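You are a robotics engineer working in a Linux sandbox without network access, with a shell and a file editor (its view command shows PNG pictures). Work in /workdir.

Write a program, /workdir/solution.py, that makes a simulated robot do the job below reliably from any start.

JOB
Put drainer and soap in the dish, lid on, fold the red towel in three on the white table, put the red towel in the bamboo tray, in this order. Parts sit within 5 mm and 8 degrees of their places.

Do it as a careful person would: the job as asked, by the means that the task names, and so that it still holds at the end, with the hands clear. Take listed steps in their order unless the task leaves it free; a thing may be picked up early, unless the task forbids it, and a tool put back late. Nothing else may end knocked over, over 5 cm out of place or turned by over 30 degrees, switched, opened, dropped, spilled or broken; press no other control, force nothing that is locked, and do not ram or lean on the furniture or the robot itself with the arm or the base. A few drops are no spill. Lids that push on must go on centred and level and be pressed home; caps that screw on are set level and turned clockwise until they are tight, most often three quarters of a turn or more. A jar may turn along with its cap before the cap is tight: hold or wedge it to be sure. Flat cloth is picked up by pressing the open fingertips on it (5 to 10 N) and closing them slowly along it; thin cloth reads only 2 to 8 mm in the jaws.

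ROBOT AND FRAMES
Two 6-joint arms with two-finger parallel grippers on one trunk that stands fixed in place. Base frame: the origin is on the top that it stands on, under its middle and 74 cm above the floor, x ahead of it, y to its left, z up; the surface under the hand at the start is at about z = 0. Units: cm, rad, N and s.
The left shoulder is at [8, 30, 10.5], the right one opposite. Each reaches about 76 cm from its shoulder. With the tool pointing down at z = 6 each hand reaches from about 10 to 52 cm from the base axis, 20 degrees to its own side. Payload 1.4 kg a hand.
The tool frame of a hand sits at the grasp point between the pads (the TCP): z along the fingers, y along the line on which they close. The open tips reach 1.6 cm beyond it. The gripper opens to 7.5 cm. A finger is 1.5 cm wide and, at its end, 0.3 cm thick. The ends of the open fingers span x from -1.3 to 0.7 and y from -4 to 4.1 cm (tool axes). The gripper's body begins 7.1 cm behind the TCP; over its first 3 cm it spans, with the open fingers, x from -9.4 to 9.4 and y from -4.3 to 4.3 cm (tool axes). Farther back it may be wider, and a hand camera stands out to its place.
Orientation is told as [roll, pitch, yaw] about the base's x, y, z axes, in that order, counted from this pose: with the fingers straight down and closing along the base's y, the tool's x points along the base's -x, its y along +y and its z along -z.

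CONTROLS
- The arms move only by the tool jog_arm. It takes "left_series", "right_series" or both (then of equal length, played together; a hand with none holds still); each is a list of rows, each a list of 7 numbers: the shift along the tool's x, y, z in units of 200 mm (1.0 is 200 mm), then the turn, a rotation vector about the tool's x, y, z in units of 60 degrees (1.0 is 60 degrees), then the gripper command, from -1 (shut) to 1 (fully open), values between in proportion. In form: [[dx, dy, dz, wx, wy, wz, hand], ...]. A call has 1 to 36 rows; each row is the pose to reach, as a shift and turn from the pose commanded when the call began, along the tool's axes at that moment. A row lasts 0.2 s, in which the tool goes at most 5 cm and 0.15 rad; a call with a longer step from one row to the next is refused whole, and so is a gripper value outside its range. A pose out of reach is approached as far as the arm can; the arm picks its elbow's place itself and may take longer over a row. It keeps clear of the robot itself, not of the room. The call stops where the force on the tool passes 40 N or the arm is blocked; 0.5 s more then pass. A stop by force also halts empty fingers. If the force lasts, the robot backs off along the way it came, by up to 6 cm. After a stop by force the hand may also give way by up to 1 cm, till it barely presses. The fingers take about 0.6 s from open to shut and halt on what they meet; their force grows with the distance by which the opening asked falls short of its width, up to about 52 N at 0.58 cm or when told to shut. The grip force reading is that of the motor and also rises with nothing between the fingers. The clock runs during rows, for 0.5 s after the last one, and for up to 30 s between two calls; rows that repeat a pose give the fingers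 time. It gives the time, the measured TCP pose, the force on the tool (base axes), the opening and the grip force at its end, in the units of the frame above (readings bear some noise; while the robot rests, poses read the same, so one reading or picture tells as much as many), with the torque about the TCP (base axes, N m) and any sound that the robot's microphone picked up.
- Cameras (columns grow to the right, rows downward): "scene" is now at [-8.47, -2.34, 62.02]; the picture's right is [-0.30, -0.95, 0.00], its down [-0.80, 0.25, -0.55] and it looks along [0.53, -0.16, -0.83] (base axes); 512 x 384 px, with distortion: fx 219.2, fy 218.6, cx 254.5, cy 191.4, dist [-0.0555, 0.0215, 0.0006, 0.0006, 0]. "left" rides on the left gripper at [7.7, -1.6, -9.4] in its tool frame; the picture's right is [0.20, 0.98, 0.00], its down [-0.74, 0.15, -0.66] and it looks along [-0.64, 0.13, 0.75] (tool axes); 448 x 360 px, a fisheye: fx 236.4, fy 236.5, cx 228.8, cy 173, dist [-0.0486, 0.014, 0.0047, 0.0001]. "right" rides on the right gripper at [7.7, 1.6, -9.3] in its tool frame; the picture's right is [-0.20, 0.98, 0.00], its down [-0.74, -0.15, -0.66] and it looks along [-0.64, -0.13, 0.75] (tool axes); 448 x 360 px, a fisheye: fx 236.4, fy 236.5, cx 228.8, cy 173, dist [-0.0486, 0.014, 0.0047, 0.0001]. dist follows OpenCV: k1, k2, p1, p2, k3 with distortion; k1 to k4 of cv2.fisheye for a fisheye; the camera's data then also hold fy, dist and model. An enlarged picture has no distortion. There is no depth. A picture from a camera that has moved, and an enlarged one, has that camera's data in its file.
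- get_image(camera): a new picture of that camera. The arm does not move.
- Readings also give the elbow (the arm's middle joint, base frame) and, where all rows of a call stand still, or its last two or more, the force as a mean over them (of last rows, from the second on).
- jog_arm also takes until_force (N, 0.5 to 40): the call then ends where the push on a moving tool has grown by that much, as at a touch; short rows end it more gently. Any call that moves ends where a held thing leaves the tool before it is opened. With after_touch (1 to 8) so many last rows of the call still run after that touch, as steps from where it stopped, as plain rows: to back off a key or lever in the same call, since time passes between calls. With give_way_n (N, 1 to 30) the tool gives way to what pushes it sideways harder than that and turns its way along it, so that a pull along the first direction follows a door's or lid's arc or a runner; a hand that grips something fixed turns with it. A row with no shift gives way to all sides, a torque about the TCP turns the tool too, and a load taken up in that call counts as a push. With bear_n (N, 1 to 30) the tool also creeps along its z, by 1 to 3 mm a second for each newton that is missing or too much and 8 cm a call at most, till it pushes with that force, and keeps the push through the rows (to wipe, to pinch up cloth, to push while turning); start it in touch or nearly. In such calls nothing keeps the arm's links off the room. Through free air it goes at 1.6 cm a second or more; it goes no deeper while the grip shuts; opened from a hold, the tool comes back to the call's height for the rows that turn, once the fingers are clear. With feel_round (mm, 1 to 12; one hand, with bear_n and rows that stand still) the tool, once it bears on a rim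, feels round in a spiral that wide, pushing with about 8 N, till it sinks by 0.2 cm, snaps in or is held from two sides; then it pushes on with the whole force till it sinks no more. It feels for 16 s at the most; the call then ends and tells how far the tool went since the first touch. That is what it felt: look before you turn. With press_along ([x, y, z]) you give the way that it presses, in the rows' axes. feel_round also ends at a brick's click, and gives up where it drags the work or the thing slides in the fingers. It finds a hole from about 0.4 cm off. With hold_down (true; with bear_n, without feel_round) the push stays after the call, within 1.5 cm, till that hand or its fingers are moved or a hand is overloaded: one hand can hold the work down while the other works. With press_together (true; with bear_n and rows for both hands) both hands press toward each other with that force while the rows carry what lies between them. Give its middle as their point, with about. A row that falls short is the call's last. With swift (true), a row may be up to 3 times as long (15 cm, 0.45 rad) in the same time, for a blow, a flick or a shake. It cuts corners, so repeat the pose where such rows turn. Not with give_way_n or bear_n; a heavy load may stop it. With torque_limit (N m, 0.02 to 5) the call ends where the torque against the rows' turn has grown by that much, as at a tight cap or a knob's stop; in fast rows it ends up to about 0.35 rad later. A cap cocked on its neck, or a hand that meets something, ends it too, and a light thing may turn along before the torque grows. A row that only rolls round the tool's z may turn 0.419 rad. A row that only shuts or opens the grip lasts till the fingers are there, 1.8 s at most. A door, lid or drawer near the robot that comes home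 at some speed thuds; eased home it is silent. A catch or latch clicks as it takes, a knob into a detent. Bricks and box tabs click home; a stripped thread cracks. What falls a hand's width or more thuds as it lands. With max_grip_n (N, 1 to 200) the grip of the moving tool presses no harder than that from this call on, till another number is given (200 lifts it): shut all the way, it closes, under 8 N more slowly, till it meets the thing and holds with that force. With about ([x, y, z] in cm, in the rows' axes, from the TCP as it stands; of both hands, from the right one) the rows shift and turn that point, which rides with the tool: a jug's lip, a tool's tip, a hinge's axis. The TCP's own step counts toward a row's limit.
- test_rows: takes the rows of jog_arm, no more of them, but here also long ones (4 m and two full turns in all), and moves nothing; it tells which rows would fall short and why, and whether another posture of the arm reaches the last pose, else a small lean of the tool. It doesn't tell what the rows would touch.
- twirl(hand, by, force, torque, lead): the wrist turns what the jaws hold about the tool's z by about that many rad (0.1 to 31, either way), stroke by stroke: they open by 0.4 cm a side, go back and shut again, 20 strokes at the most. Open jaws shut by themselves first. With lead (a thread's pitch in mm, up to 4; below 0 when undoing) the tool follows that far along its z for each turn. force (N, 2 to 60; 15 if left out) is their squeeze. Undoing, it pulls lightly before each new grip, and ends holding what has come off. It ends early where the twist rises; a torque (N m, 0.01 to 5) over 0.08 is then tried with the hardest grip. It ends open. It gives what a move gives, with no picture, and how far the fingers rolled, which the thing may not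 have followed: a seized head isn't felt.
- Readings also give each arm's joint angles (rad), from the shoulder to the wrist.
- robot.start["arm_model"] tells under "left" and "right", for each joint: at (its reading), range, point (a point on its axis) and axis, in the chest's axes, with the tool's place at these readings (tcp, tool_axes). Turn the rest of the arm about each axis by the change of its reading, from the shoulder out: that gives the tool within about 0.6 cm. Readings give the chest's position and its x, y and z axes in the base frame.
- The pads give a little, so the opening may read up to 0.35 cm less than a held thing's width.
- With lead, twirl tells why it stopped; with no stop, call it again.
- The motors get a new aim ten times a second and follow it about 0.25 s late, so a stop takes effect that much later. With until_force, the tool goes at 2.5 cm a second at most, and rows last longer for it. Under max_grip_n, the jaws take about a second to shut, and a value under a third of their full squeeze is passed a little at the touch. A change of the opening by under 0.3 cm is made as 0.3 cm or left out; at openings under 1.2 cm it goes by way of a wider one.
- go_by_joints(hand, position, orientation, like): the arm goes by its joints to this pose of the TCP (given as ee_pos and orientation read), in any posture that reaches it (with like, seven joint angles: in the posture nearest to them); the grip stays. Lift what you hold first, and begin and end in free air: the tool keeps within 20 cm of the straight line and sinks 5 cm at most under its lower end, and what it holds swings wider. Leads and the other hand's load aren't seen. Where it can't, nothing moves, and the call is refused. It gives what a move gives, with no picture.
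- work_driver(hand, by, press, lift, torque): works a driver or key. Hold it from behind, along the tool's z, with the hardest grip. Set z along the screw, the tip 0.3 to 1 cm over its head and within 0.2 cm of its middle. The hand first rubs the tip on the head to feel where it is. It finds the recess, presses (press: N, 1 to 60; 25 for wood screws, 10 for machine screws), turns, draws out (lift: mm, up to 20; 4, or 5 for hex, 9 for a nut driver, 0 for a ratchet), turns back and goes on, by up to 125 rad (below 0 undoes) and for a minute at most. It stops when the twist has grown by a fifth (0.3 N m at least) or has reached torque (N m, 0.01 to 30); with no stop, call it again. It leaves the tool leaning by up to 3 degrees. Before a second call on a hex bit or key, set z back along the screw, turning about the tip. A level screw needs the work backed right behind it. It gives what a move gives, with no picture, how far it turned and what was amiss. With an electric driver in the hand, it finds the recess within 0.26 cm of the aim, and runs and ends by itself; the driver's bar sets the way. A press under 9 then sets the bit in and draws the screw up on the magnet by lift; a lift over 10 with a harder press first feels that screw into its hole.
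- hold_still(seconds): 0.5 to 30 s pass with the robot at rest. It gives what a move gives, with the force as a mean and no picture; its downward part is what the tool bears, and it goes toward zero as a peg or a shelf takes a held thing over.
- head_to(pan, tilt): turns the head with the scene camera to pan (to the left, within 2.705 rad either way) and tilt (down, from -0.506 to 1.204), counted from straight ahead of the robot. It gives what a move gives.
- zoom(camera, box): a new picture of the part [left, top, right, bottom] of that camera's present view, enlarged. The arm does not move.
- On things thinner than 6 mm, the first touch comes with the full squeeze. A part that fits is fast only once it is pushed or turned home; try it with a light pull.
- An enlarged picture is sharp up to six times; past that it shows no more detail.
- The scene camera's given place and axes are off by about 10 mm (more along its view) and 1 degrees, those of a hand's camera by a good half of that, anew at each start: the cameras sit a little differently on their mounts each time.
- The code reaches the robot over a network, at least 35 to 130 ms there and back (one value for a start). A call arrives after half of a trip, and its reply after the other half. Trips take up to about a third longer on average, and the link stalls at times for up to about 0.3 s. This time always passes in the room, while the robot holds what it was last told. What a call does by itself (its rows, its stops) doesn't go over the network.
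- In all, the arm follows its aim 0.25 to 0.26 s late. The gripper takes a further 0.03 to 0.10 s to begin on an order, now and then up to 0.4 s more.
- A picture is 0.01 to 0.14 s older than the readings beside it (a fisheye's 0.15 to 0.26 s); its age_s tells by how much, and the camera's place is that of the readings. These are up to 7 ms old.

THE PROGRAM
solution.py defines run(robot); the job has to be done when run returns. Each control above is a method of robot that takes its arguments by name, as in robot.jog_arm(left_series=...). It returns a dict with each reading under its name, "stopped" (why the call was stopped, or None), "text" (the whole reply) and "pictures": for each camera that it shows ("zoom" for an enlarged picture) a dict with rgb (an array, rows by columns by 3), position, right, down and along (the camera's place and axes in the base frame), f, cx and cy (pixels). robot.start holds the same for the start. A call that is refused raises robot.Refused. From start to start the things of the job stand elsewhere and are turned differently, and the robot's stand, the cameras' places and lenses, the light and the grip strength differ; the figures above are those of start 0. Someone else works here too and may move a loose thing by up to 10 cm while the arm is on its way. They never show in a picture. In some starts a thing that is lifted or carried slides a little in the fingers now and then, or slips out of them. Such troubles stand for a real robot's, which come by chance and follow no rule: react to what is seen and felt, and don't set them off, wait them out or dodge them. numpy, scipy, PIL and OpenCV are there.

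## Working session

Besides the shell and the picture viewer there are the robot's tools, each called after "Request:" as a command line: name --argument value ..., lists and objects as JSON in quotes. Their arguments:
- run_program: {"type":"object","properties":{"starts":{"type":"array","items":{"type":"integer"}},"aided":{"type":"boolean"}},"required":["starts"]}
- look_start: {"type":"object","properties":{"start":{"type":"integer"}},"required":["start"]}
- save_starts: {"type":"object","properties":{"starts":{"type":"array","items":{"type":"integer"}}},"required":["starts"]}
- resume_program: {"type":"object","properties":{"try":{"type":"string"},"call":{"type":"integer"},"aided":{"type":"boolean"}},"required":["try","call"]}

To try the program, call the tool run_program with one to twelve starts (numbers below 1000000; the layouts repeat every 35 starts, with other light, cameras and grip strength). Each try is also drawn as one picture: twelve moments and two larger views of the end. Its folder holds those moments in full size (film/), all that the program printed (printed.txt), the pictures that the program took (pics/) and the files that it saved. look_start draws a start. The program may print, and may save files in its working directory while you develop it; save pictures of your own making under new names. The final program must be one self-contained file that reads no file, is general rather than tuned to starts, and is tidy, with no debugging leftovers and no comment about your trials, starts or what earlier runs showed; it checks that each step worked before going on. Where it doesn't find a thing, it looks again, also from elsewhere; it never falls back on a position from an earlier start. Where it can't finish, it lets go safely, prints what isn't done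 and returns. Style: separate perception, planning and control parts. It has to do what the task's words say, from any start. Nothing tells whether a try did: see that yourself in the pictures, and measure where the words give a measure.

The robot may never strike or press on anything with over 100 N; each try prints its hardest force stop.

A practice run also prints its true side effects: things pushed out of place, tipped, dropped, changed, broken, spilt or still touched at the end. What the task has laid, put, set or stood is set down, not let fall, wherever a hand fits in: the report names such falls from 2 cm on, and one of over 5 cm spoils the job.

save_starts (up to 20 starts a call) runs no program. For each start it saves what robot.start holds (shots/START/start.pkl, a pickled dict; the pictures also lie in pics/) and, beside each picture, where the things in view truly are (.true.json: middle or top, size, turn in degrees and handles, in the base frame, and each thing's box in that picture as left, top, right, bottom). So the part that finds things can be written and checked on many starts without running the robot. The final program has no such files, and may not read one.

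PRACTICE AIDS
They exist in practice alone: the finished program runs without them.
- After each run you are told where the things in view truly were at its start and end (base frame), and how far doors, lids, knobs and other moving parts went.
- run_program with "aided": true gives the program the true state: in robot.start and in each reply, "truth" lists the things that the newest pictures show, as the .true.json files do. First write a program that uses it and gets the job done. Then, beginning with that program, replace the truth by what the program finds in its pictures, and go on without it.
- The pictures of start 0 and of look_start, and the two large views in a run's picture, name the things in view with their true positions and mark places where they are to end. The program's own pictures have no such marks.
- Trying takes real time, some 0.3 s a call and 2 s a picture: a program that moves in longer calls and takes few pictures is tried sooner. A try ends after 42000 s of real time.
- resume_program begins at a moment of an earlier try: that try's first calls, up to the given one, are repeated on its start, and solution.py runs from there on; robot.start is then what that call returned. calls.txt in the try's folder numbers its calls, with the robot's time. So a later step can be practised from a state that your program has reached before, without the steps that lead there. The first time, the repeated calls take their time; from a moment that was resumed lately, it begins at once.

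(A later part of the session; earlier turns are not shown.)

```bash
cd /workdir && cat dev/src/54_plan_towel.py dev/src/62_job_towel.py
```

```text
# ======================================================================================================================
# Planning: handling the towel
# ======================================================================================================================
# A site is a place on the table with a heading: (x, y, yaw). The hands work abreast along that heading. A stroke is a
# list of legs, each played without a stop, and a leg is a list of marks (ahead, height) for the fingertips.

@dataclass(frozen=True)
class Nip:
    """A way of pinching cloth: the opening, how far the outer finger lands within the edge, and its lean downward."""
    opening: float
    inset: float
    lean: float

    @property
    def depth(self):
        return self.inset + self.opening / 2


AT_CORNER, AT_EDGE, AT_STACK = Nip(4.5, 1.6, 0.0), Nip(4.8, -1.0, 0.09), Nip(7.0, -1.5, 0.22)
SIDE_INSET = 1.6
SPREAD_HALF, FOLD_HALF = 11.5, WIDTH / 2 - SIDE_INSET - 0.2
LIFTED, CLOTH_HOVER = 4.0, 6.5

SPREAD = [[(7, 48)], [(2, 42), (-9, 36), (-26, 22.5), (-23, 4.5)]]
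TOUCH_DOWN = [[(-2, 47)], [(1.5, 42.5), (9.5, 38), (15, 35.5)]]
ZIGZAG = [[(15, 29.2)], [(11, 27.5), (-3, 13.6)], [(2.4, 12.8), (6.5, 11.1), (9.7, 8.1), (11.8, 2.6)]]
LAY_IN = [[(-11.5, 32)], [(-11.5, 26.5), (-5.5, 21.5), (9, 7), (10.7, 3.6)]]

TILTS = np.arange(-0.7, 0.71, 0.1)
SITES = np.array(list(itertools.product(range(10, 62, 2), range(-30, 42, 2), np.radians(range(-70, 71, 10)))))
SWINGS = np.array(list(itertools.product(np.arange(-2.04, 2.1, 0.12), np.arange(-0.9, 0.91, 0.15), np.arange(-0.8, 0.81, 0.2))))
SWUNG = turn_about(2, SWINGS[:, 2]) @ turn_about(0, SWINGS[:, 1]) @ turn_about(1, SWINGS[:, 0])
FEW_SWINGS = np.all(np.abs(wrap(SWINGS, np.array([0.36, 0.3, 0.4]))) < 0.01, 1) & (np.abs(SWINGS[:, 1:]).max(1) < 0.7)
# The cost of swinging the tool about the held edge, about the line of travel and about the vertical.
LOOSE, HANGING, LANDING = np.array([0.01, 0.1, 0.1]), np.array([0.01, 0.6, 0.3]), np.array([3.0, 5.0, 5.0])


@dataclass
class Pinch:
    """Where a hand takes the cloth, and the tool's orientation there."""
    corner: Corner
    spot: np.ndarray
    rot: np.ndarray
    nip: Nip
    cost: float


@dataclass
class Hold:
    """Cloth in one hand or both: each tool's orientation in a site's axes, and half the way from hand to hand."""
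    grips: dict
    half: float
    hanging: np.ndarray
    landing: np.ndarray


def hinge(value):
    return np.maximum(value, 0)


def at_site(sites, ahead, across):
    along = direction(sites[..., 2])
    return sites[..., :2] + np.asarray(ahead)[..., None] * along + np.asarray(across)[..., None] * normal(along)


def site_between(left, right):
    return np.append((left[:2] + right[:2]) / 2, heading(normal(right - left)))


def rigid_things(scene, without=()):
    return Obstacles(replace(scene, cloth=np.zeros((0, 3))), without)


def pinch_costs(hand, spots, outward, nip, obstacles):
    """For places and the headings of the outer finger: the tool's possible orientations, and how awkward each is."""
    flips, tilts = np.array(list(itertools.product((-np.pi / 2, np.pi / 2), TILTS))).T
    rots = (turn_about(2, outward) @ turn_about(1, nip.lean))[..., None, :, :] @ tool_axes(flips, tilts)
    tcps = tcp_for(at_height(spots, CLOTH)[..., None, :], rots)
    joints = inverse(hand, tcps, rots)
    allowed = obstacles.allow(hand, (tcps, rots), nip.opening, gap=0.3) & (joint_room(inverse(hand, tcps + 2.5 * UP, rots)) > 0.03)
    cost = 0.5 * np.abs(tilts) + 2 * tilts ** 2 + 3 * hinge(0.25 - joint_room(joints))
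    for farther in (1.0, 2.2):
        cost += 0.3 * (joint_room(inverse(hand, tcps + at_height(farther * direction(bearing(hand, tcps)), 2.0), rots)) < 0.02)
    return rots, np.where(allowed, cost, np.inf)


def strain(hand, sites, marks, half, grips, stiffness):
    """For each site, how far the tool has to swing from its grip to get to these marks."""
    rots = turn_about(2, sites[:, 2])[:, None] @ SWUNG[FEW_SWINGS] @ grips[..., None, :, :]
    total = 0.0
    for ahead, height in marks:
        tips = at_height(at_site(sites, ahead, SIDE[hand] * half), height)
        room = joint_room(inverse(hand, tcp_for(tips[:, None], rots), rots))
        total += (SWINGS[FEW_SWINGS] ** 2 @ stiffness + 2 * hinge(0.25 - room) + 20 * (room < 0.08)).min(1)
        total += sum(0.15 * hinge(19 - distance(tips, arm_base(either))) for either in HANDS)
    return total


def steer(hand, start, tips, yaws, grip, stiffness, obstacles, others):
    """Poses along a path of the fingertips that keep the arm in reach and clear, and that turn smoothly; or None."""
    layers, last, total = [], inverse(hand, *start)[None], np.zeros(1)
    last_turn = Rotation.from_matrix(start[1]).as_quat()[None]
    for tip, yaw, weights, other in zip(tips, yaws, stiffness, others):
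        options, cost = turn_about(2, yaw) @ SWUNG @ grip, SWINGS ** 2 @ weights
        joints = inverse(hand, tcp_for(tip, options), options)
        keep = np.flatnonzero(joint_room(joints) > 0.08)
        keep = keep[np.argsort(cost[keep])[:500]]
        centres, radii = spheres = arm_spheres(hand, joints[keep])
        gaps = [own_gap(spheres), sphere_gap(spheres, other), (centres[:, 9:-6, 2] - radii[9:-6]).min(-1),
                obstacles.gap(centres[:, 9:-6], radii[9:-6])]
        keep = keep[np.min(gaps, 0) > 1.0]
        if not len(keep):
            return None
        turn = Rotation.from_matrix(options[keep]).as_quat()
        through = total + (2 * np.arccos(np.clip(np.abs(turn @ last_turn.T), 0, 1))) ** 2
        through[np.abs(joints[keep, None] - last).max(-1) > 1.3] = np.inf
        total, last, last_turn = through.min(1) + cost[keep], joints[keep], turn
        layers.append((options[keep], through.argmin(1)))
    pick, chosen = total.argmin(), []
    for options, came_from in reversed(layers):
        chosen.append(options[pick])
        pick = came_from[pick]
    return [(tcp_for(tip, rot), rot) for tip, rot in zip(tips, reversed(chosen))] if np.isfinite(total.min()) else None


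def plan_stroke(hold, poses, yaw, site, stroke, obstacles):
    """For each leg of a stroke, the paths of the holding hands, which start at these poses and with this heading; or None."""
    tips = np.array([tip_of(poses[hand]) for hand in hold.grips])
    last = np.array([*tips.mean(0)[:2], yaw, distance(tips[0], tips[-1]) / 2, tips[:, 2].mean()])
    legs = []
    for marks in stroke:
        stations = [last] + [np.array([*at_site(site, ahead, 0), site[2], hold.half, height]) for ahead, height in marks]
        if stations[1][4] > last[4] + 20:
            stations.insert(1, last + (stations[1] - last) * ([0.3, 0.3, 0.4, 0.4, 0.42] if hold.half else [0, 0, 0, 0, 1]))
            stations[1][:2] -= (0 if hold.half else 10) * direction(yaw)
        steps = np.linalg.norm(np.diff(stations, axis=0) * [1, 1, 14, 1, 1], axis=1)
        legs.append(resample(stations, (steps / 4).astype(int) + 1))
        last = stations[-1]
    stations, paths = np.concatenate(legs), {}
    stiffness = [hold.hanging] * (len(stations) - 1) + [hold.landing]
    for hand, grip in hold.grips.items():
        other = other_hand(hand)
        others = [arm_spheres(other, inverse(other, *pose)) for pose in paths.get(other, [poses[other]] * len(stations))]
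        if other in hold.grips and other not in paths:
            others = [arm_spheres(other, PARKED * [1, 1, 0, 0, 1, 1])] * len(stations)
        tips = at_height(at_site(stations, 0, SIDE[hand] * stations[:, 3]), stations[:, 4])
        paths[hand] = steer(hand, poses[hand], tips, stations[:, 2], grip, stiffness, obstacles, others)
        if paths[hand] is None:
            return None
    ends = np.cumsum([0] + [len(leg) for leg in legs])
    return [{hand: path[first:last] for hand, path in paths.items()} for first, last in zip(ends, ends[1:])]


def floor_room(scene, sites, near, far, only=None):
    """For each site, how much free table there is round a towel that lies from `near` to `far`, or only round one thing."""
    ahead, across = np.array(list(itertools.product(np.linspace(near, far, 4), np.linspace(-WIDTH / 2, WIDTH / 2, 6)))).T
    points = at_site(sites[:, None], ahead, across)
    obstacles = rigid_things(scene, [shape for shape in scene.poses if only and shape is not only])
    room = obstacles.gap(at_height(points, -20.0), np.zeros(len(ahead)))
    return room if only else np.minimum(room, np.minimum(body_gap(points), table_margin(scene.table, points)).min(-1))


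def reach_guess(sites, marks):
    """A quick measure of how far sites are out of both arms' easy reach."""
    reaches = np.array([distance(at_site(sites, ahead, SIDE[hand] * FOLD_HALF), arm_base(hand)) for hand in HANDS for ahead in marks])
    return 0.1 * hinge(reaches - 48).max(0) + hinge(reaches - 60).max(0) + 0.3 * hinge(19 - reaches).max(0)


def upright_grip(hand):
    return tool_axes(-SIDE[hand] * np.pi / 2)


def spread_sites(scene):
    """Sites for spreading the towel with its far edge there, the best first."""
    cost = reach_guess(SITES, (0, -24)) + 0.3 * SITES[:, 2] ** 2 + (distance(SITES, (48, 0)) / 30) ** 2
    sites, cost = SITES[cost < 4], cost[cost < 4]
    room = floor_room(scene, sites, -12, 3)
    cost += 0.2 * hinge(3 - room) + 0.6 * hinge(1 - room) + 0.1 * hinge(-floor_room(scene, sites, -30, -12))
    cost += 0.3 * hinge(1.5 - floor_room(scene, sites, -32, -12, DISH)) + 0.15 * hinge(1 - floor_room(scene, sites, 3, 8, DISH))
    sites, cost = sites[np.argsort(cost)[:250]], np.sort(cost)[:250]
    for hand in HANDS:
        for ahead in (-3, 0, 3):
            spots = at_site(sites, ahead - AT_EDGE.depth, SIDE[hand] * FOLD_HALF)
            cost += np.minimum(pinch_costs(hand, spots, sites[:, 2], AT_EDGE, rigid_things(scene))[1].min(-1), 5) / 3
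        cost += strain(hand, sites, [SPREAD[0][0], *SPREAD[1][-2:]], SPREAD_HALF, tool_axes(0.0), LOOSE)
    note('spread site', sites[cost.argmin()], cost.min())
    return sites[np.argsort(cost)]


def fold_sites(scene, grips, near):
    """Sites for folding the towel with its lowest edge there, the best first."""
    cost = reach_guess(SITES, (13, -3)) + 0.3 * SITES[:, 2] ** 2 + (distance(SITES, near) / 30) ** 2
    cost += 5 * hinge(np.abs(wrap(SITES[:, 2] - heading(SITES[:, :2] + (8, 0)))) - 1.0)
    sites, cost = SITES[cost < 4], cost[cost < 4]
    room = floor_room(scene, sites, -2, 18)
    cost += 0.25 * hinge(3 - room) + hinge(1 - room) + 0.2 * hinge(-floor_room(scene, sites, -6, -2))
    sites, cost = sites[np.argsort(cost)[:250]], np.sort(cost)[:250]
    for hand, grip in grips.items():
        cost += strain(hand, sites, [TOUCH_DOWN[0][0], (17, 35), (-5, 13)], FOLD_HALF, grip, HANGING)
        cost += strain(hand, sites, [(10, 2.6), (14, 2.6)], FOLD_HALF, grip, LANDING) / 2
    carrier = min(HANDS, key=lambda hand: distance(arm_base(hand), scene.poses[TRAY][0]))
    ends = [pinch_costs(carrier, at_site(sites, 8, side * (WIDTH / 2 - AT_STACK.depth + 0.7)), sites[:, 2] + side * np.pi / 2,
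                        AT_STACK, rigid_things(scene))[1].min(-1) for side in (-1, 1)]
    cost += np.minimum(np.min(ends, 0), 6)
    note('fold site', sites[cost.argmin()], cost.min())
    return sites[np.argsort(cost)]


def hover_pose(hand, pinch, height):
    joints = reaching(hand, (tcp_for(at_height(pinch.spot, height), pinch.rot), pinch.rot), 0.5)
    if joints is None:
        raise Failed(f"the {hand} hand cannot reach the towel")
    return forward(hand, joints)


def ranked_pinches(hand, corner, spot, outward, nip, obstacles, extra=lambda rots: 0.0):
    rots, costs = pinch_costs(hand, spot, outward, nip, obstacles)
    rots, costs = rots.reshape(-1, 3, 3), (costs + extra(rots)).ravel()
    return [Pinch(corner, spot, rots[k], nip, costs[k]) for k in np.argsort(costs)[:12] if np.isfinite(costs[k])]


def corner_pinches(hand, corner, obstacles, turn=0.0):
    """Ways to take a corner anyhow, the best first, for a hand that will then turn by this angle."""
    def extra(rots):
        askew = np.abs(rots[..., :2, 1] @ normal(direction(corner.inward)))
        return 0.4 * askew ** 2 + 0.5 * hinge(np.abs(wrap(heading(rots[..., 1]) - np.pi / 2 + turn + SIDE[hand] * 0.5)) - 1.2)

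    spot = corner.tip + AT_CORNER.depth * direction(corner.inward)
    return ranked_pinches(hand, corner, spot, corner.inward + np.radians(np.arange(0, 180, 15)), AT_CORNER, obstacles, extra)


def edge_pinches(hand, corner, obstacles):
    """Ways to take the far edge of the flat towel next to this corner, the best first."""
    outward = corner.inward + SIDE[hand] * 0.75 * np.pi
    spot = at_site(np.append(corner.tip, outward), -AT_EDGE.depth, -SIDE[hand] * SIDE_INSET)
    return ranked_pinches(hand, corner, spot, outward, AT_EDGE, obstacles)


def best_pair(lefts, rights):
    """The best pinches of both hands with which the arms keep clear of each other, or None."""
    for pair in sorted(itertools.product(lefts, rights), key=lambda pair: pair[0].cost + pair[1].cost):
        spheres = [arm_spheres(hand, inverse(hand, *hover_pose(hand, pinch, 2.0)), OPEN) for hand, pinch in zip(HANDS, pair)]
        if sphere_gap(*spheres) > 2.0:
            return dict(zip(HANDS, pair))
    return None


@dataclass
class Move:
    """The towel is taken by these pinches, with the hands abreast of heading `yaw`, and laid down at a site."""
    pinches: dict
    yaw: float
    hold: Hold
    site: np.ndarray


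def first_workable(scene, pinches, yaw, hold, sites, stroke):
    poses = {hand: hover_pose(hand, pinches[hand], LIFTED) if hand in pinches else forward(hand, PARKED) for hand in HANDS}
    return next((Move(pinches, yaw, hold, site) for site in sites
                 if plan_stroke(hold, poses, yaw, site, stroke, rigid_things(scene))), None)


def grips_of(pinches, yaw):
    return {hand: turn_about(1, -pinch.nip.lean) @ turn_about(2, -yaw) @ pinch.rot for hand, pinch in pinches.items()}


def plan_spread(towel, scene):
    """Lifts the towel by the likeliest two corners and lays it down with its other end flat; or None."""
    sites, obstacles = spread_sites(scene)[[0, 3, 10, 30, 60]], rigid_things(scene)
    for ends in towel.likely_edges()[:1]:
        for left, right in sorted(itertools.permutations(ends), key=lambda pair: abs(site_between(pair[0].tip, pair[1].tip)[2] - 0.3)):
            yaw = site_between(left.tip, right.tip)[2]
            pinches = best_pair(*(corner_pinches(hand, corner, obstacles, sites[0, 2] - yaw) for hand, corner in zip(HANDS, (left, right))))
            move = pinches and first_workable(scene, pinches, yaw, Hold(grips_of(pinches, yaw), SPREAD_HALF, LOOSE, LOOSE), sites, SPREAD)
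            if move:
                return move
    return None


def plan_fold(towel, scene):
    """Lifts the towel by a short edge that lies open and lays it down in three layers; or None."""
    for right, left in towel.open_edges():
        edge = site_between(left.tip, right.tip)
        corners = {hand: replace(corner, inward=edge[2] - SIDE[hand] * 0.75 * np.pi) for hand, corner in zip(HANDS, (left, right))}
        pinches = abs(edge[2]) < 1.5 and best_pair(*(edge_pinches(hand, corners[hand], rigid_things(scene)) for hand in HANDS))
        if pinches:
            hold = Hold(grips_of(pinches, edge[2]), FOLD_HALF, HANGING, LANDING)
            sites = fold_sites(scene, hold.grips, at_site(edge, -22, 0))[[0, 3, 10, 30, 60]]
            return first_workable(scene, pinches, edge[2], hold, sites, TOUCH_DOWN + ZIGZAG)
    return None


def plan_stow(stack, scene):
    """Lifts the folded towel, which lies at this site, by one end and lays it along the tray; or None."""
    tray, options = scene.poses[TRAY], []
    for hand, yaw in itertools.product(HANDS, stack[2] + np.array([0, np.pi])):
        end = Corner(stack[:2] + stack[3] / 2 * direction(yaw), yaw + np.pi)
        sites = np.array([[*tray[0][:2], yaw + wrap(yaw_of(tray) - yaw, np.pi) + turn] for turn in (-np.pi, 0, np.pi)])
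        for pinch in ranked_pinches(hand, end, end.tip - AT_STACK.depth * direction(yaw), yaw, AT_STACK, rigid_things(scene)):
            grips = grips_of({hand: pinch}, yaw)
            costs = pinch.cost + strain(hand, sites, [LAY_IN[0][0], LAY_IN[1][1]], 0.0, grips[hand], 3 * HANGING)
            costs += strain(hand, sites, LAY_IN[1][-1:], 0.0, grips[hand], LANDING * [0.2, 1, 1]) + 0.05 * (sites[:, 2] - yaw) ** 2
            options += [(cost, {hand: pinch}, yaw, grips, site) for cost, site in zip(costs, sites) if cost < 4]
    for cost, pinches, yaw, grips, site in sorted(options, key=lambda option: option[0])[:8]:
        move = first_workable(scene, pinches, yaw, Hold(grips, 0.0, HANGING, LANDING * [0.2, 1, 1]), [site], LAY_IN)
        if move:
            note('stow', cost, yaw, site, [np.arcsin(grip[1, 2]) for grip in grips.values()])
            return move
    return None




# ======================================================================================================================
# The job: the towel
# ======================================================================================================================

class Folding:
    """Spreads the towel, folds it in three and lays it in the tray."""

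    PRESS = 10.0
    THINNEST = 0.15

    def __init__(self, workplace):
        self.place, self.arms, self.eyes, self.scene = workplace, workplace.arms, workplace.eyes, workplace.scene
        self.hold, self.yaw = None, 0.0

    def run(self):
        """Looks at the towel and does whatever it needs next, until it lies folded in the tray."""
        folded = False
        for _ in range(6):
            towel = self.look()
            if towel.outside(self.scene.poses[TRAY]) < 0.3:
                return
            try:
                if folded and towel.is_stack():
                    self.stow(towel)
                    continue
                move, folded = plan_fold(towel, self.scene), False
                if move:
                    self.fold(move)
                    folded = True
                else:
                    self.spread(towel)
            except Failed as reason:
                note('failed', reason)
                self.let_go()
        raise Failed("the towel does not lie folded in the tray")

    def look(self):
        self.place.survey((TRAY, DISH, LID))
        if len(self.scene.cloth) < 10:
            raise Failed("the towel is nowhere to be seen")
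        middle = (self.scene.cloth.min(0) + self.scene.cloth.max(0)) / 2
        view = self.eyes.enlarge("scene", self.eyes.look("scene"), middle + (self.scene.cloth - middle) * 1.35)
        towel = Towel(view, middle)
        keep_towel(view, towel)
        return towel

    def spread(self, towel):
        move = plan_spread(towel, self.scene)
        if move is None:
            raise Failed("the towel's corners are out of reach")
        self.take(move)
        self.stroke(move.site, SPREAD)
        self.release(0.0)

    def fold(self, move):
        """Lets the hanging towel's lower edge settle on the table, then lays the rest to and fro over it."""
        self.take(move)
        for _ in range(3):
            self.stroke(move.site, TOUCH_DOWN, ZIGZAG)
            marks = at_height(at_site(move.site, np.array([-12, -12, 12, 12]), np.array([-21, 21, -21, 21])), 0.0)
            edge = lower_edge(self.eyes.enlarge("scene", self.eyes.look("scene"), marks), move.site)
            if edge is not None:
                self.stroke(edge, ZIGZAG)
                return self.release(0.5)
        raise Failed("the towel's lower edge does not lie straight")

    def stow(self, towel):
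        middle, yaw, length, _ = towel.box()
        move = plan_stow(np.array([*middle, yaw, length]), self.scene)
        if move is None:
            raise Failed("the tray is out of reach")
        self.take(move)
        self.stroke(move.site, LAY_IN)
        self.release(0.5, 6.0)

    def take(self, move):
        """Pinches the cloth up with each hand; a hand that comes up empty tries again."""
        pinches = dict(move.pinches)
        for hand, pinch in pinches.items():
            note('pinch', hand, pinch.spot, np.arccos(-pinch.rot[2, 2]), pinch.cost)
            self.place.travel(hand, inverse(hand, *hover_pose(hand, pinch, CLOTH_HOVER)), OPEN)
        self.hold, self.yaw = move.hold, move.yaw
        for _ in range(3):
            self.arms.settle({hand: (*hover_pose(hand, pinch, 3.0), pinch.nip.opening) for hand, pinch in pinches.items()})
            pinches = {hand: self.aimed(hand, pinch) for hand, pinch in pinches.items()}
            self.arms.follow({hand: self.way_down(hand, pinch) for hand, pinch in pinches.items()}, shift=1.2, max_grip_n=200)
            note('pressed', {hand: (tip_of(self.arms.pose(hand)) - at_height(pinch.spot, 0), self.arms.reading[hand + '_wrist_force']) for hand, pinch in pinches.items()})
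            keep_hands(self.eyes, pinches, 'pressed')
            self.arms.set_jaws(pinches, 0.0)
            self.arms.follow({hand: [hover_pose(hand, pinch, height) for height in (1.0, LIFTED)] for hand, pinch in pinches.items()}, shift=2.5)
            note('lifted', {hand: self.arms.width(hand) for hand in pinches})
            keep_hands(self.eyes, pinches, 'lifted')
            pinches = {hand: pinch for hand, pinch in pinches.items() if self.arms.width(hand) < self.THINNEST}
            if not pinches:
                return
        raise Failed("the fingers get no hold of the towel")

    def aimed(self, hand, pinch):
        """The pinch, moved to where the hand's own camera shows its place on the cloth."""
        view = self.eyes.look(hand)
        if pinch.nip is AT_STACK:
            tip, score = find_end(view, pinch.corner)
        else:
            tip, _, score = find_corner(view, pinch.corner.tip, pinch.corner.inward)
        note('aimed', hand, tip - pinch.corner.tip, score)
        if score < 0.45:
            raise Failed("the towel is not where it was seen")
        if score < 0.75:
            return pinch
        return replace(pinch, corner=replace(pinch.corner, tip=tip), spot=pinch.spot + tip - pinch.corner.tip)

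    def way_down(self, hand, pinch):
        above = self.arms.overshoot(hand, hover_pose(hand, pinch, 1.5))
        touching = forward(hand, reaching(hand, raised(above, CLOTH - 1.5), 0.5))
        return [above, above, touching, pressing(hand, touching, self.PRESS)]

    def stroke(self, site, legs, later=()):
        """Plays the legs of a stroke at a site, in postures from which the later ones can follow."""
        paths = plan_stroke(self.hold, self.arms.aim, self.yaw, site, [*legs, *later], rigid_things(self.scene))
        if paths is None:
            raise Failed("the arms cannot lay the towel there")
        self.yaw = site[2]
        for leg in paths[:len(legs)]:
            played = self.arms.follow(leg, shift=4.0, ease=True)
            keep_scene(self.eyes, site, 'leg')
            if not played or min(map(self.arms.width, leg)) < self.THINNEST:
                raise Failed("the towel has slipped or caught")

    def release(self, ahead, opening=5.0):
        """Opens the fingers while moving on by this share of the opening, so that none drags the cloth back, and lifts them."""
        hands, self.hold = list(self.hold.grips), None
        step = at_height(ahead * opening * direction(self.yaw), 0.0)
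        poses = {hand: [(self.arms.aim[hand][0] + step * share + height * UP, self.arms.aim[hand][1])
                        for share, height in ((0.1, 0), (0.45, 0), (0.8, 0), (1, 0), (1, 0), (1, 0), (1, 2.4), (1, 4.8), (1, 7))] for hand in hands}
        self.arms.follow({hand: [(*within_reach(hand, pose), opening) for pose in path] for hand, path in poses.items()})
        keep_hands(self.eyes, hands, 'released')

    def let_go(self):
        """After a mishap: lays down whatever the fingers still hold, as flat as it will go."""
        if self.hold is None:
            return
        if max(tip_of(self.arms.pose(hand))[2] for hand in self.hold.grips) > 8:
            self.hold = replace(self.hold, hanging=LOOSE, landing=LOOSE)
            for site in spread_sites(self.scene)[::25]:
                paths = plan_stroke(self.hold, self.arms.aim, self.yaw, site, SPREAD, rigid_things(self.scene))
                if paths and all(self.arms.follow(leg, shift=4.0, ease=True) for leg in paths):
                    break
        self.release(0.0)
```

```bash
cd /workdir && cat dev/src/52_plan_parts.py dev/src/60_job.py
```

```text
# ======================================================================================================================
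# Planning: moving the parts
# ======================================================================================================================

@dataclass(frozen=True)
class Handling:
    """How a part is handled.

    It is held at `hold_height` with the tips `depth` farther on; its foot is carried at `carry_height`, or at
    `over_dish`, and lined up at `last_check`. `widths` tells its width for each turn of the hand, in degrees.
    """
    hold_height: float
    depth: float
    carry_height: float
    over_dish: float
    last_check: float
    widths: dict


HANDLING = {DRAINER: Handling(0.95, 0.35, 3.0, 3.0, 1.8, {0: 5.2, 180: 5.2}),
            SOAP: Handling(1.2, 0.48, 3.2, 3.4, 2.7, {0: 4.0, 180: 4.0, 90: 6.2, 270: 6.2}),
            LID: Handling(5.8, 1.0, 3.0, 5.4, 2.0, dict.fromkeys(range(0, 360, 15), 2.0))}
HOVER = 3.2
ABOVE_RIM = DISH.height + 0.3


@dataclass
class Transfer:
    """One hand's way of taking a part to a goal. `grip` is the tool's pose in the part's frame."""
    hand: str
    grip: tuple
    width: float
    goal: tuple
    into_dish: bool
    scene: Scene

    @property
    def opening(self):
        return min(self.width + 2.6, OPEN)


class Grips:
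    """All the ways of holding a part, as tool poses in the part's frame."""

    def __init__(self, shape):
        handling = HANDLING[shape]
        yaws, tilts = np.array(list(itertools.product(handling.widths, np.arange(-0.825, 0.83, 0.075)))).T
        self.widths = np.array([handling.widths[yaw] for yaw in yaws])
        self.rots = tool_axes(np.radians(yaws), tilts)
        self.tcps = tcp_for(handling.hold_height * UP + handling.depth * self.rots[..., 2], self.rots)
        self.cost = 2 * np.abs(tilts) + 1.5 * (self.widths > 6)

    def costs(self, hand, pose, lift, obstacles):
        """For each grip, how awkward it is with the part at this pose and up to `lift` above; infinite if it can't be."""
        tcps, rots = placed(self.tcps, pose), pose[1] @ self.rots
        allowed = obstacles.allow(hand, (tcps + lift * UP, rots), 0.0, room=0.04)
        for width in np.unique(self.widths):
            pick = allowed & (self.widths == width)
            allowed[pick] = obstacles.allow(hand, (tcps[pick], rots[pick]), min(width + 2.6, OPEN), gap=0.1)
        joints = inverse(hand, tcps, rots)
        cost = 3 * np.maximum(0.25 - joint_room(joints), 0) + 0.08 * joints[:, 5] ** 2
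        for farther in (1.0, 2.2):
            cost += 0.4 * (joint_room(inverse(hand, tcps + at_height(farther * direction(bearing(hand, tcps)), lift), rots)) < 0.02)
        return np.where(allowed, cost, np.inf)


def footprint(shape, pose, margin=0.3):
    """Spheres along the lower edge of a thing, for one pose or an array of them."""
    ring = at_height(square_grid((0, 0), 1, 0.5).reshape(-1, 2) * (shape.half - 0.5), 0.5)
    return pose[0][..., None, :] + ring @ np.swapaxes(pose[1], -1, -2), np.full(len(ring), 0.5 + margin)


def body_gap(points):
    """How far points near the table are from the arms' base plates and the camera pole."""
    plates = np.abs(np.abs(points[..., :2]) - (6, 30)) - (4.5, 10.5)
    return np.minimum(np.linalg.norm(np.maximum(plates, 0), axis=-1), distance(points, (0, 0)) - 5.5)


def carry_path(shape, hand, grip, start, goal, scene, most_lean=0.0):
    """Tool poses that take a held part, level and low, from one pose to another, or None."""
    obstacles = Obstacles(scene, without=(shape,))
    vias = np.vstack([(start[0] + goal[0])[:2] / 2, square_grid((30, 0), 60, 4.0).reshape(-1, 2)])
    lengths = distance(vias, start[0]) + distance(vias, goal[0])
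    vias = vias[np.argsort(lengths)][np.sort(lengths) < lengths[0] + 30]
    turn = wrap(yaw_of(goal) - yaw_of(start))
    for extra, via in itertools.product((0.0, 5.0), vias):
        height = HANDLING[shape].carry_height + extra
        counts = [int(distance(via, end[0]) / 2.5) + 2 for end in (start, goal)]
        places = resample([at_height(point, height) for point in (start[0], via, goal[0])], counts)
        places = np.vstack([at_height(start[0], height), places, goal[0]])
        for end in (start[0], goal[0]):
            places[:-1, 2] = np.maximum(places[:-1, 2], end[2] - 0.3 * np.maximum(distance(places[:-1], end) - 11, 0))
        if table_margin(scene.table, places).min() < 2:
            continue
        along = np.linspace(0, 1, len(places))
        for by, power, lean in itertools.product((turn, turn - 2 * np.pi * np.sign(turn)), (1.0, 2.5, 0.4),
                                                 np.arange(0, most_lean + 1e-6, 0.06)):
            rots = turn_about(2, yaw_of(start) + by * along ** power)
            poses = leaning(hand, (places + rots @ grip[0] + lean * shape.half[0] * UP, rots @ grip[1]), lean)
            joints = inverse(hand, *poses)
            if joint_room(joints).min() > 0.03 and np.abs(np.diff(joints, axis=0)).max() < 1.2:
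                feet = footprint(shape, (places, rots))
                if min(obstacles.gap(*feet).min(), body_gap(feet[0]).min() + 1.5, obstacles.arm_gap(hand, joints, 0).min() - 0.5) > 0:
                    return list(zip(*poses))
    return None


def spare_places(shape, scene, near):
    """Free places on the table for a part, the nearest first."""
    places = square_grid((30, 0), 60, 4.0).reshape(-1, 2)
    radius = np.linalg.norm(shape.half) + 1.5
    gaps = Obstacles(scene, without=(shape,)).gap(at_height(places, 0.0)[:, None], np.array([radius]))
    places = places[(gaps > 0) & (table_margin(scene.table, places) > radius) & (body_gap(places) > radius)]
    return places[np.argsort(distance(places, scene.poses[shape][0]) + 0.6 * distance(places, near))]


def plan_transfer(shape, scene, into_dish):
    """The way to move a part, if need be with the hand brushing the towel."""
    for share in (1.0, 0.6, 0.2):
        transfer = transfer_among(shape, replace(scene, cloth=scene.cloth * [1, 1, share] - (1 - share) * UP), into_dish)
        if transfer:
            return transfer
    raise Failed(f"no hand can move the {shape.name}")


def transfer_among(shape, scene, into_dish):
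    """The way to put a part in the dish or, if that is not wanted or can't be done in one go, to a place from which it can."""
    grips, start, seat = Grips(shape), scene.poses[shape], scene.seat(shape)
    near = [other for other in (DISH, DRAINER, SOAP) if other in scene.poses and
            distance(scene.poses[other][0], seat[0]) < 2.5]
    at_start = Obstacles(scene, without=(shape, *near) if distance(start[0], seat[0]) < 6 else (shape,))
    at_seat, elsewhere = Obstacles(scene, without=(shape, *near)), Obstacles(scene, without=(shape,))
    seats = [(seat[0], turn_about(2, turn) @ seat[1]) for turn in (0, np.pi)]
    picks = {hand: grips.costs(hand, start, HOVER, at_start) + grips.cost for hand in HANDS}
    lift = HANDLING[shape].over_dish - SEAT[shape]
    puts = {(hand, k): grips.costs(hand, seats[k], lift, at_seat) for hand in HANDS for k in (0, 1)}

    lifted = (at_height(start[0], HANDLING[shape].over_dish if distance(start[0], seat[0]) < 12 else 0.0), start[1])

    def best_of(options, into_dish):
        ranked = sorted(((cost[index], index, hand, goal) for hand, goal, cost in options
                         for index in np.argsort(cost)[:3] if np.isfinite(cost[index])), key=lambda option: option[0])
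        for _, index, hand, goal in ranked[:5]:
            grip = grips.tcps[index], grips.rots[index]
            height = HANDLING[shape].over_dish if into_dish else HANDLING[shape].carry_height
            if carry_path(shape, hand, grip, lifted, (at_height(goal[0], height), goal[1]), scene):
                return Transfer(hand, grip, grips.widths[index], goal, into_dish, scene)
        return None

    transfer = into_dish and best_of([(hand, seats[k], picks[hand] + cost + 0.15 * abs(wrap(yaw_of(seats[k]) - yaw_of(start))))
                                      for (hand, k), cost in puts.items()], True)
    if transfer:
        return transfer
    finishes = {hand: np.minimum(puts[hand, 0], puts[hand, 1]) + grips.cost for hand in HANDS}
    options = []
    for xy in spare_places(shape, scene, seat[0])[:90:2]:
        for yaw in yaw_of(start) + np.radians(np.arange(0, 360, 30)):
            goal = standing(xy, yaw)
            costs = {hand: grips.costs(hand, goal, HOVER + 2, elsewhere) for hand in HANDS}
            after = min((costs[hand] + finishes[hand]).min() for hand in HANDS) + 0.03 * distance(xy, start[0])
            options += [(hand, goal, picks[hand] + costs[hand] + after) for hand in HANDS]
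    return best_of(options, False)


def lined_up(tool, part, dish, height):
    """The tool's pose that brings the held part square over the dish; all three poses are as one picture shows them."""
    local = compose(inverted(dish), part)
    level = turn_about(2, yaw_of(dish))
    spin = -wrap(yaw_of(local), np.pi)
    lean = np.cross(local[1][:, 2], UP)
    lean *= max(1 - 0.06 / max(np.linalg.norm(lean), 1e-6), 0)
    turn = level @ turn_about(2, spin) @ rotation_matrix(lean) @ level.T
    return part[0] + level @ (height * UP - local[0]) + turn @ (tool[0] - part[0]), turn @ tool[1]


def lowest_tip(tool):
    """The height of the lowest corner of the fingertips."""
    return placed(FINGER[:3], tool)[:, 2].min()


# ======================================================================================================================
# The job: getting about and looking round
# ======================================================================================================================

class Workplace:
    """The robot at its table: moves the hands through free air and keeps the scene up to date."""

    HEAD_TILT = 1.0

    def __init__(self, robot):
        self.arms = Arms(robot)
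        self.eyes = Eyes(self.arms)
        self.scene = None
        self.pan = None

    def begin(self):
        """Draws both arms back, sets the scene camera right and finds the table."""
        self.play({hand: np.linspace(self.arms.joints(hand), PARKED, 30) for hand in HANDS}, OPEN)
        self.turn_head(0.0)
        if not self.eyes.calibrate_scene():
            self.eyes.calibrate_scene()
        self.scene = Scene(find_table(self.eyes.look("scene")))
        note('table', self.scene.table[0], np.degrees(yaw_of(self.scene.table)), self.eyes.correction['scene'])

    def turn_head(self, pan):
        if pan != self.pan:
            self.arms.call("head_to", pan=pan, tilt=self.HEAD_TILT)
            self.pan = pan

    def play(self, paths, opening):
        """Moves the arms together along paths of joint angles."""
        count = int(max(rows_needed(hand, path)[-1] for hand, path in paths.items())) + 1
        poses = {hand: [(*forward(hand, joints), opening) for joints in spread_over(hand, path, count)]
                 for hand, path in paths.items()}
        if not self.arms.follow(poses):
            raise Failed("an arm was stopped on its way")

    def travel(self, hand, joints, opening, scene=None):
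        """Takes an empty hand to these joint angles, round all that is known to be in the way."""
        if joints is None or joint_room(joints) < 0:
            raise Failed(f"the {hand} hand cannot reach its aim")
        start, other = inverse(hand, *self.arms.aim[hand]), other_hand(hand)
        start = self.arms.joints(hand) if joint_room(start) < -0.05 else start
        if np.abs(joints - start).max() > 0.03:
            path = joint_path(hand, start, joints, opening, Obstacles(scene or self.scene),
                              arm_spheres(other, self.arms.joints(other), OPEN))
            if path is None:
                raise Failed(f"the {hand} arm finds no free way")
            self.play({hand: path}, opening)

    def park(self, swing=0.0):
        """Draws the arms back, swung outward by this angle, the one that is farther from there first."""
        goal = PARKED - [swing, 0, 0, 0, 0, 0]
        for hand in sorted(HANDS, key=lambda hand: -np.abs(self.arms.joints(hand) - goal).sum()):
            self.travel(hand, goal, OPEN)

    def viewpoints(self):
        """Brings one camera after another into place: the head's past the arms, then those of the hands."""
        for swing, pan in ((0.0, 0.0), (0.9, 0.0), (-0.5, 0.0), (0.9, -0.6), (0.9, 0.6)):
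            self.park(swing)
            self.turn_head(pan)
            yield "scene"
        for hand, swing in itertools.product(HANDS[::-1], (0.8, 0.0, -0.8)):
            self.park()
            self.travel(hand, LOOKOUT - [swing, 0, 0, 0, 0, 0], OPEN)
            yield hand

    def survey(self, shapes):
        """Finds these things and the towel, from as many viewpoints as it takes."""
        missing = list(shapes)
        for count, camera in enumerate(self.viewpoints()):
            whole = self.eyes.look(camera)
            for shape in list(missing):
                pose = find_thing(self.eyes, camera, whole, shape, self.scene)
                if pose is not None:
                    self.scene.poses[shape] = pose
                    missing.remove(shape)
            if count == 0:
                self.scene.cloth = cloth_points(whole, self.scene.table)
                self.scene.clutter = find_clutter(whole, self.scene)
            if not missing:
                return
        raise Failed(f"the {missing[0].name} is nowhere to be seen")


# ======================================================================================================================
# The job: the soap dish
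# ======================================================================================================================

class Assembly:
    """Puts the drainer, the soap and the lid in their places."""

    ORDER = (DRAINER, SOAP, LID)
    GRIP_FORCE = 25

    def __init__(self, workplace):
        self.place, self.arms, self.eyes = workplace, workplace.arms, workplace.eyes
        self.held = None

    def run(self):
        """Moves one part after another until both a hand's camera and the head's show them all in their places."""
        scene, seated = self.place.scene, 0
        for _ in range(14):
            shape = next((later for later in self.ORDER[:seated:-1] if scene.over_dish(later)), self.ORDER[seated])
            try:
                error = self.move(shape, shape is self.ORDER[seated] and not scene.over_dish(LID))
            except Failed as reason:
                note('failed', reason)
                error = self.let_go(shape)
            self.place.survey((DISH, LID))
            if not scene.over_dish(LID):
                self.place.survey((SOAP, DRAINER))
            note('seat error', shape.name, scene.seat_error(shape), error, truth_error(shape))
            if error is not None and self.close_enough((error + scene.seat_error(shape)) / 2, 0.42):
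                seated += 1
            while not all(self.close_enough(scene.seat_error(part), 0.9) for part in self.ORDER[:seated]) and not scene.over_dish(LID):
                seated -= 1
            if seated == len(self.ORDER):
                return
        raise Failed(f"the {self.ORDER[seated].name} is not in its place")

    @staticmethod
    def close_enough(error, limit):
        return np.linalg.norm(error[:2]) < limit and abs(error[2]) < limit / 4

    def move(self, shape, into_dish):
        """Takes a part to the dish or to a spare place. If it now sits in the dish, tells how far off it is."""
        transfer = plan_transfer(shape, self.place.scene, into_dish)
        note('plan', shape.name, transfer.hand, np.arccos(-transfer.grip[1][2, 2]), transfer.width, transfer.into_dish)
        dish = self.preview(transfer) if shape is LID and transfer.into_dish else None
        self.take(shape, transfer)
        return self.seat(shape, dish) if transfer.into_dish else self.set_aside(shape, transfer.goal)

    def preview(self, transfer):
        """The dish as the hand sees it from where it will hold the lid, which then hides most of it."""
        hand, scene = transfer.hand, transfer.scene
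        over = compose((at_height(transfer.goal[0], HANDLING[LID].over_dish), transfer.goal[1]), transfer.grip)
        self.place.travel(hand, inverse(hand, *over), OPEN, scene)
        return fit_by_hand(self.eyes.look(hand), DISH, scene.poses, 2.0)

    def take(self, shape, transfer):
        """Grips the part where the hand's camera shows it, and lifts it."""
        hand, poses, start = transfer.hand, dict(transfer.scene.poses), transfer.scene.poses[shape]
        if transfer.scene.over_dish(shape):
            transfer.grip = raised(transfer.grip, max(ABOVE_RIM - lowest_tip(compose(start, transfer.grip)), 0))
        self.place.travel(hand, reaching(hand, raised(compose(start, transfer.grip), HOVER), 0.3), OPEN, transfer.scene)
        for reach, height in ((2.0, 1.3), (0.0, 0.0)):
            poses[shape] = fit_by_hand(self.eyes.look(hand), shape, poses, reach)
            self.arms.settle({hand: (*raised(compose(poses[shape], transfer.grip), height), transfer.opening)})
        if np.linalg.norm(self.arms.pose(hand)[0] - compose(poses[shape], transfer.grip)[0]) > 0.45:
            self.arms.settle({hand: compose(poses[shape], transfer.grip)})
        note('at grip', self.arms.pose(hand)[0] - compose(poses[shape], transfer.grip)[0])
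        self.arms.set_jaws([hand], 0.0, max_grip_n=self.GRIP_FORCE)
        self.held = transfer
        if not self.holding():
            self.release()
            raise Failed(f"the fingers did not close on the {shape.name}")
        near_dish = distance(start[0], poses[DISH][0]) < 12
        height = HANDLING[shape].over_dish if near_dish else HANDLING[shape].carry_height
        self.arms.settle({hand: raised(self.arms.pose(hand), height - start[0][2])})
        transfer.grip = compose(inverted(self.in_hand(shape, self.eyes.look(hand), poses[DISH])), self.arms.pose(hand))

    def holding(self):
        note('width', self.arms.width(self.held.hand), self.arms.reading[self.held.hand + '_gripper_force'])
        return abs(self.arms.width(self.held.hand) - self.held.width) < 0.7

    def held_pose(self):
        return compose(self.arms.pose(self.held.hand), inverted(self.held.grip))

    def in_hand(self, shape, view, dish):
        """Where the picture shows the part that is in the fingers."""
        if not self.holding():
            raise Failed(f"the {shape.name} has slipped")
        return fit_by_hand(view, shape, {**self.held.scene.poses, shape: self.held_pose(), DISH: dish}, 0.0, IN_HAND)

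    def carry(self, shape, goal):
        held = self.held
        path = carry_path(shape, held.hand, held.grip, self.held_pose(), goal, held.scene, most_lean=0.12)
        if path is None:
            raise Failed(f"there is no way to carry the {shape.name}")
        if not self.arms.follow({held.hand: path}, shift=3.0):
            raise Failed(f"carrying the {shape.name} was cut short")

    def seat(self, shape, previewed):
        """Carries the part over the dish, lines it up by the hand's camera, sets it down and looks how it sits."""
        transfer, handling = self.held, HANDLING[shape]
        hand, dish = transfer.hand, previewed or transfer.scene.poses[DISH]
        self.carry(shape, (at_height(transfer.goal[0], handling.over_dish), transfer.goal[1]))
        height = handling.over_dish
        for count in range(8):
            view = self.eyes.look(hand)
            part = self.in_hand(shape, view, dish)
            dish = fit_by_hand(view, DISH, {DISH: previewed or dish, shape: part}, 0.0 if count or previewed else 1.6,
                               REVISITED if previewed else IN_AIR)
            tool, off = self.arms.pose(hand), distance(compose(inverted(dish), part)[0], (0, 0))
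            note('relative', compose(inverted(dish), part)[0], np.degrees(wrap(yaw_of(part) - yaw_of(dish), np.pi)), 'true', truth_error(shape))
            if height == handling.last_check and off < 0.12 + 0.025 * count:
                break
            if off < 0.3 + 0.1 * count:
                height = handling.last_check
            self.arms.settle({hand: lined_up(tool, part, dish, height)}, shift=1.0)
        else:
            raise Failed(f"the {shape.name} cannot be lined up")
        tips = lowest_tip(compose(inverted(part), tool))
        down = lined_up(tool, part, dish, max(SEAT[shape] - 0.05, ABOVE_RIM - tips))
        self.arms.settle({hand: down}, shift=0.7)
        if shape is LID:
            self.rock(hand, down)
        self.release()
        self.place.scene.poses[shape] = transfer.goal
        return seating_error(self.eyes.look(hand), shape, dish)

    def rock(self, hand, pose):
        """Presses lightly and goes round in a small circle, so that the lid finds its way over the rim."""
        middle, rot = pressing(hand, forward(hand, reaching(hand, pose, 0.16)), 2.5)
        ring = 0.5 * at_height(direction(np.arange(0, 7.1, 0.785)), 0)
        self.arms.follow({hand: [(middle + step, rot) for step in (0, *ring, 0)]})

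    def set_aside(self, shape, goal):
        self.carry(shape, (at_height(goal[0], HANDLING[shape].carry_height), goal[1]))
        self.arms.settle({self.held.hand: compose(raised(goal, -0.3), self.held.grip)}, shift=1.0)
        self.release()
        self.place.scene.poses[shape] = goal

    def release(self):
        """Opens the fingers and lifts them; where something keeps them from opening, tries again a little higher."""
        hand, self.held = self.held.hand, None
        opening = min(self.arms.width(hand) + 1.9, OPEN)
        for _ in range(4):
            self.arms.set_jaws([hand], opening)
            if self.arms.width(hand) > opening - 0.7:
                break
            note('blocked', self.arms.width(hand))
            self.arms.set_jaws([hand], 0.0)
            self.arms.settle({hand: raised(self.arms.pose(hand), 0.35)})
        self.arms.settle({hand: raised(self.arms.pose(hand), HOVER)}, shift=1.5, max_grip_n=200)

    def let_go(self, shape):
        """After a mishap: sets down what is still in the fingers, on a free place nearby."""
        if self.held and self.arms.width(self.held.hand) > 1.0:
            now = self.held_pose()
            scene = replace(self.held.scene, poses={**self.held.scene.poses, shape: now})
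            for xy in spare_places(shape, scene, now[0])[:20]:
                try:
                    return self.set_aside(shape, standing(xy, yaw_of(now)))
                except Failed:
                    continue
        if self.held:
            self.release()
```

```bash
cd /workdir && cat dev/spy.py dev/sum.sh dev/tile.py; cat dev/lib.py | head -80
```

```text
import os, pickle, time
class Spy:
    """dev only: logs every call."""
    def __init__(s, robot):
        s._r = robot; s.start = robot.start; s.Refused = robot.Refused; s.log = []; s.last = robot.start; s.t0 = time.time(); s.t = robot.start['time']
        s.out = open('out.txt', 'w'); s.truths = {t['name']: t for t in robot.start.get('truth', [])}
        global SPY; SPY = s
    def __getattr__(s, name):
        f = getattr(s._r, name)
        def g(**kw):
            r = f(**kw); s.last = r; s.t = r.get('time', s.t)
            for t in r.get('truth', []): s.truths[t['name']] = t
            s.log.append((len(s.log) + 1, name, kw, {**r, 'pictures': {c: {**p, 'rgb': cv2.imencode('.jpg', p['rgb'], [cv2.IMWRITE_JPEG_QUALITY, 93, cv2.IMWRITE_JPEG_SAMPLING_FACTOR, cv2.IMWRITE_JPEG_SAMPLING_FACTOR_444])[1]} for c, p in r.get('pictures', {}).items()}}))
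            odd = [l for l in r['text'].split('\n') if 'out of reach' in l]
            if r.get('stopped') or odd: note('!', name, (r.get('stopped') or '')[:110], odd or '')
            return r
        return g
    def save(s): pickle.dump((s.start, s.log), open('log.pkl', 'wb'))
    def truth(s, key): return next((t for n, t in s.truths.items() if key in n), None)
SPY = None
def _fmt(a):
    if isinstance(a, np.ndarray): return str(np.round(a, 2).tolist()).replace(' ', '')
    if isinstance(a, (float, np.floating)): return '%.2f' % a
    if isinstance(a, dict): return '{' + ','.join(f'{k}:{_fmt(v)}' for k, v in a.items()) + '}'
    if isinstance(a, (list, tuple)): return '[' + ','.join(_fmt(v) for v in a) + ']'
    return str(a)
def note(*a):
    if SPY is None: print(*map(_fmt, a)); return
    print(len(SPY.log), '%.0fs/%.0f' % (SPY.t, time.time() - SPY.t0), *map(_fmt, a), file=SPY.out, flush=True)
def start_number(): return int(os.getcwd().split('start')[-1].split('_')[0])
def guarded(f):
    def run(robot):
        import traceback
        robot = Spy(robot)
        try: f(robot)
        except Exception as e: note('CRASH' if not isinstance(e, Failed) else 'FAILED', traceback.format_exc()[-700:])
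        finally: robot.save()
    return run
def keep_fit(view, shape, pose, hidden):
    im = np.ascontiguousarray((np.clip(view.rgb, 0, 1) * 255).astype(np.uint8)[..., ::-1]); hid = view.hidden | hidden
    im[hid] = im[hid] * 0.7 + np.array([60, 0, 0]); im = cv2.resize(im, None, fx=1.5, fy=1.5, interpolation=cv2.INTER_CUBIC)
    for p in view.project(placed(outline(view, shape, pose), pose)) * 1.5 + 0.25:
        if np.all(np.abs(p) < 3000): cv2.circle(im, tuple((p * 16).astype(int).tolist()), 16, (0, 0, 255), -1, cv2.LINE_AA, 4)
    cv2.imwrite(f'{len(SPY.log):03d}_{shape.name}.jpg', im, [cv2.IMWRITE_JPEG_QUALITY, 80])
def true_thing(shape):
    key = {'soap': 'soap bar'}.get(shape.name, shape.name)
    return next((t for n, t in SPY.truths.items() if key in n and 'inside' not in n and 'goal' not in n), None)
def truth_error(shape):
    t, d = true_thing(shape), true_thing(DISH)
    if t is None or d is None: return None
    e = (np.array(t['centre']) - d['centre']) @ turn_about(2, np.radians(d['yaw']))
    return [*e[:2], t['centre'][2] - shape.height / 2, wrap(t['yaw'] - d['yaw'], 180), t['tilt']]
def _u8(view): return np.ascontiguousarray((np.clip(view.rgb, 0, 1) * 255).astype(np.uint8)[..., ::-1])
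def _save(tag, im): cv2.imwrite(f'{len(SPY.log):03d}_{tag}.jpg', im, [cv2.IMWRITE_JPEG_QUALITY, 85])
def towel_truth(tag):
    t = SPY.truth('towel')
    if t: note('T', tag, np.round(t['own_corners'], 1), t['lies_open'], t['top_z'])
def keep_towel(view, towel):
    im = _u8(view)
    for c in towel.corners:
        p = view.project(at_height(c.tip - 1.5 * direction(c.inward), 0.3)).astype(int); cv2.putText(im, '%d' % (c.quality * 100), (int(p[0]) - 8, int(p[1]) + 4), 0, 0.5, (255, 0, 0), 1)
    for e in towel.likely_edges()[:1]: cv2.polylines(im, [view.project(at_height([c.tip for c in e], 0.3)).astype(np.int32)], False, (0, 255, 255), 1, cv2.LINE_AA)
    _save('towel', im); note('towel', towel.box(), towel.area, len(towel.open_edges()), towel.is_stack()); towel_truth('look')
def keep_hands(eyes, hands, tag):
    for h in hands: _save(f'{tag}_{h}', _u8(eyes.look(h)))
def keep_scene(eyes, site, tag):
    if not hasattr(keep_scene, 'whole'): keep_scene.whole = eyes.look('scene')
    P = [at_height(at_site(site, a, b), 0) for a in (-15, 15) for b in (-18, 18)] + [eyes.arms.pose(h)[0] for h in HANDS if eyes.arms.opening[h] < 1]
    _save(tag, _u8(eyes.enlarge('scene', keep_scene.whole, np.array(P)))); towel_truth(tag)
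#!/bin/bash
# sum.sh RUN PATTERN [N]
for d in $(ls -d /workdir/runs/$1_start* | sort -t t -k 3 -n); do echo "== ${d##*start} $(tail -1 $d/out.txt | cut -d' ' -f1,2)"; grep -E "$2" $d/out.txt | cut -c1-${W:-170} | head -${3:-12}; done
import sys,cv2,numpy as np
def tile(ims,cols,w=None):
    if w: ims=[cv2.resize(i,(w,int(i.shape[0]*w/i.shape[1])),interpolation=cv2.INTER_AREA if w<i.shape[1] else cv2.INTER_CUBIC) for i in ims]
    H=max(i.shape[0] for i in ims); W=max(i.shape[1] for i in ims)
    rows=(len(ims)+cols-1)//cols
    out=np.zeros((rows*H,cols*W,3),np.uint8)
    for k,i in enumerate(ims):
        out[k//cols*H:k//cols*H+i.shape[0],k%cols*W:k%cols*W+i.shape[1]]=i
    return out
if __name__=='__main__':
    cols=int(sys.argv[1]); w=int(sys.argv[2])
    ims=[]
    for f in sys.argv[3:]:
        i=cv2.imread(f); cv2.putText(i,f.split('/')[-1][:-4],(3,14),0,0.5,(0,0,0),3); cv2.putText(i,f.split('/')[-1][:-4],(3,14),0,0.5,(0,255,255),1); ims.append(i)
    cv2.imwrite('/workdir/dev/t.png',tile(ims,cols,w or None))
import glob,pickle,json,sys,os
sys.path.insert(0,'/workdir/dev')
for _f in sorted(glob.glob('/workdir/dev/src/*.py')): exec(compile(open(_f).read(),_f,'exec'))
from tile import tile
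np.set_printoptions(precision=2,suppress=True,linewidth=170)
def note(*a): pass
def shot(n):
    s=pickle.load(open(f'/workdir/shots/{n}/start.pkl','rb')); s['truth']=json.load(open(f'/workdir/shots/{n}/pics/000_scene.true.json'))['things']; return s
def rpose(r,h): return np.array(r[h+'_ee_pos']),Rotation.from_euler('xyz',r[h+'_orientation']).as_matrix()@DOWN
def bgr(v): return np.ascontiguousarray(v.rgb[...,::-1])
def dots(im,P,c=(0,255,255),r=1):
    for p in np.reshape(P,(-1,2)):
        if np.all(np.abs(p)<5000): cv2.circle(im,tuple((p*16).astype(int).tolist()),int(r*16),c,-1,cv2.LINE_AA,4)
def poly(im,P,c=(0,255,255),closed=True): cv2.polylines(im,[(np.clip(P,-3000,3000)*16).astype(np.int32)],closed,c,1,cv2.LINE_AA,4)
def label(im,t): cv2.putText(im,str(t),(3,14),0,0.5,(0,0,0),3); cv2.putText(im,str(t),(3,14),0,0.5,(0,255,255),1); return im
def show(ims,cols,w=None): cv2.imwrite('/workdir/dev/t.png',tile(ims,cols,w))
def runlog(d):
    st,log=pickle.load(open(f'/workdir/runs/{d}/log.pkl','rb'))
    for e in log:
        for p in e[-1].get('pictures',{}).values():
            if p['rgb'].ndim<3: p['rgb']=cv2.imdecode(p['rgb'],1)
    return st,log
def u8(v): return np.ascontiguousarray((np.clip(v.rgb,0,1)*255).astype(np.uint8)[...,::-1])
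def find(T,key): return next((t for t in T if key in t['name'] and 'inside' not in t['name']),None)
def keep_fit(*a): pass
```

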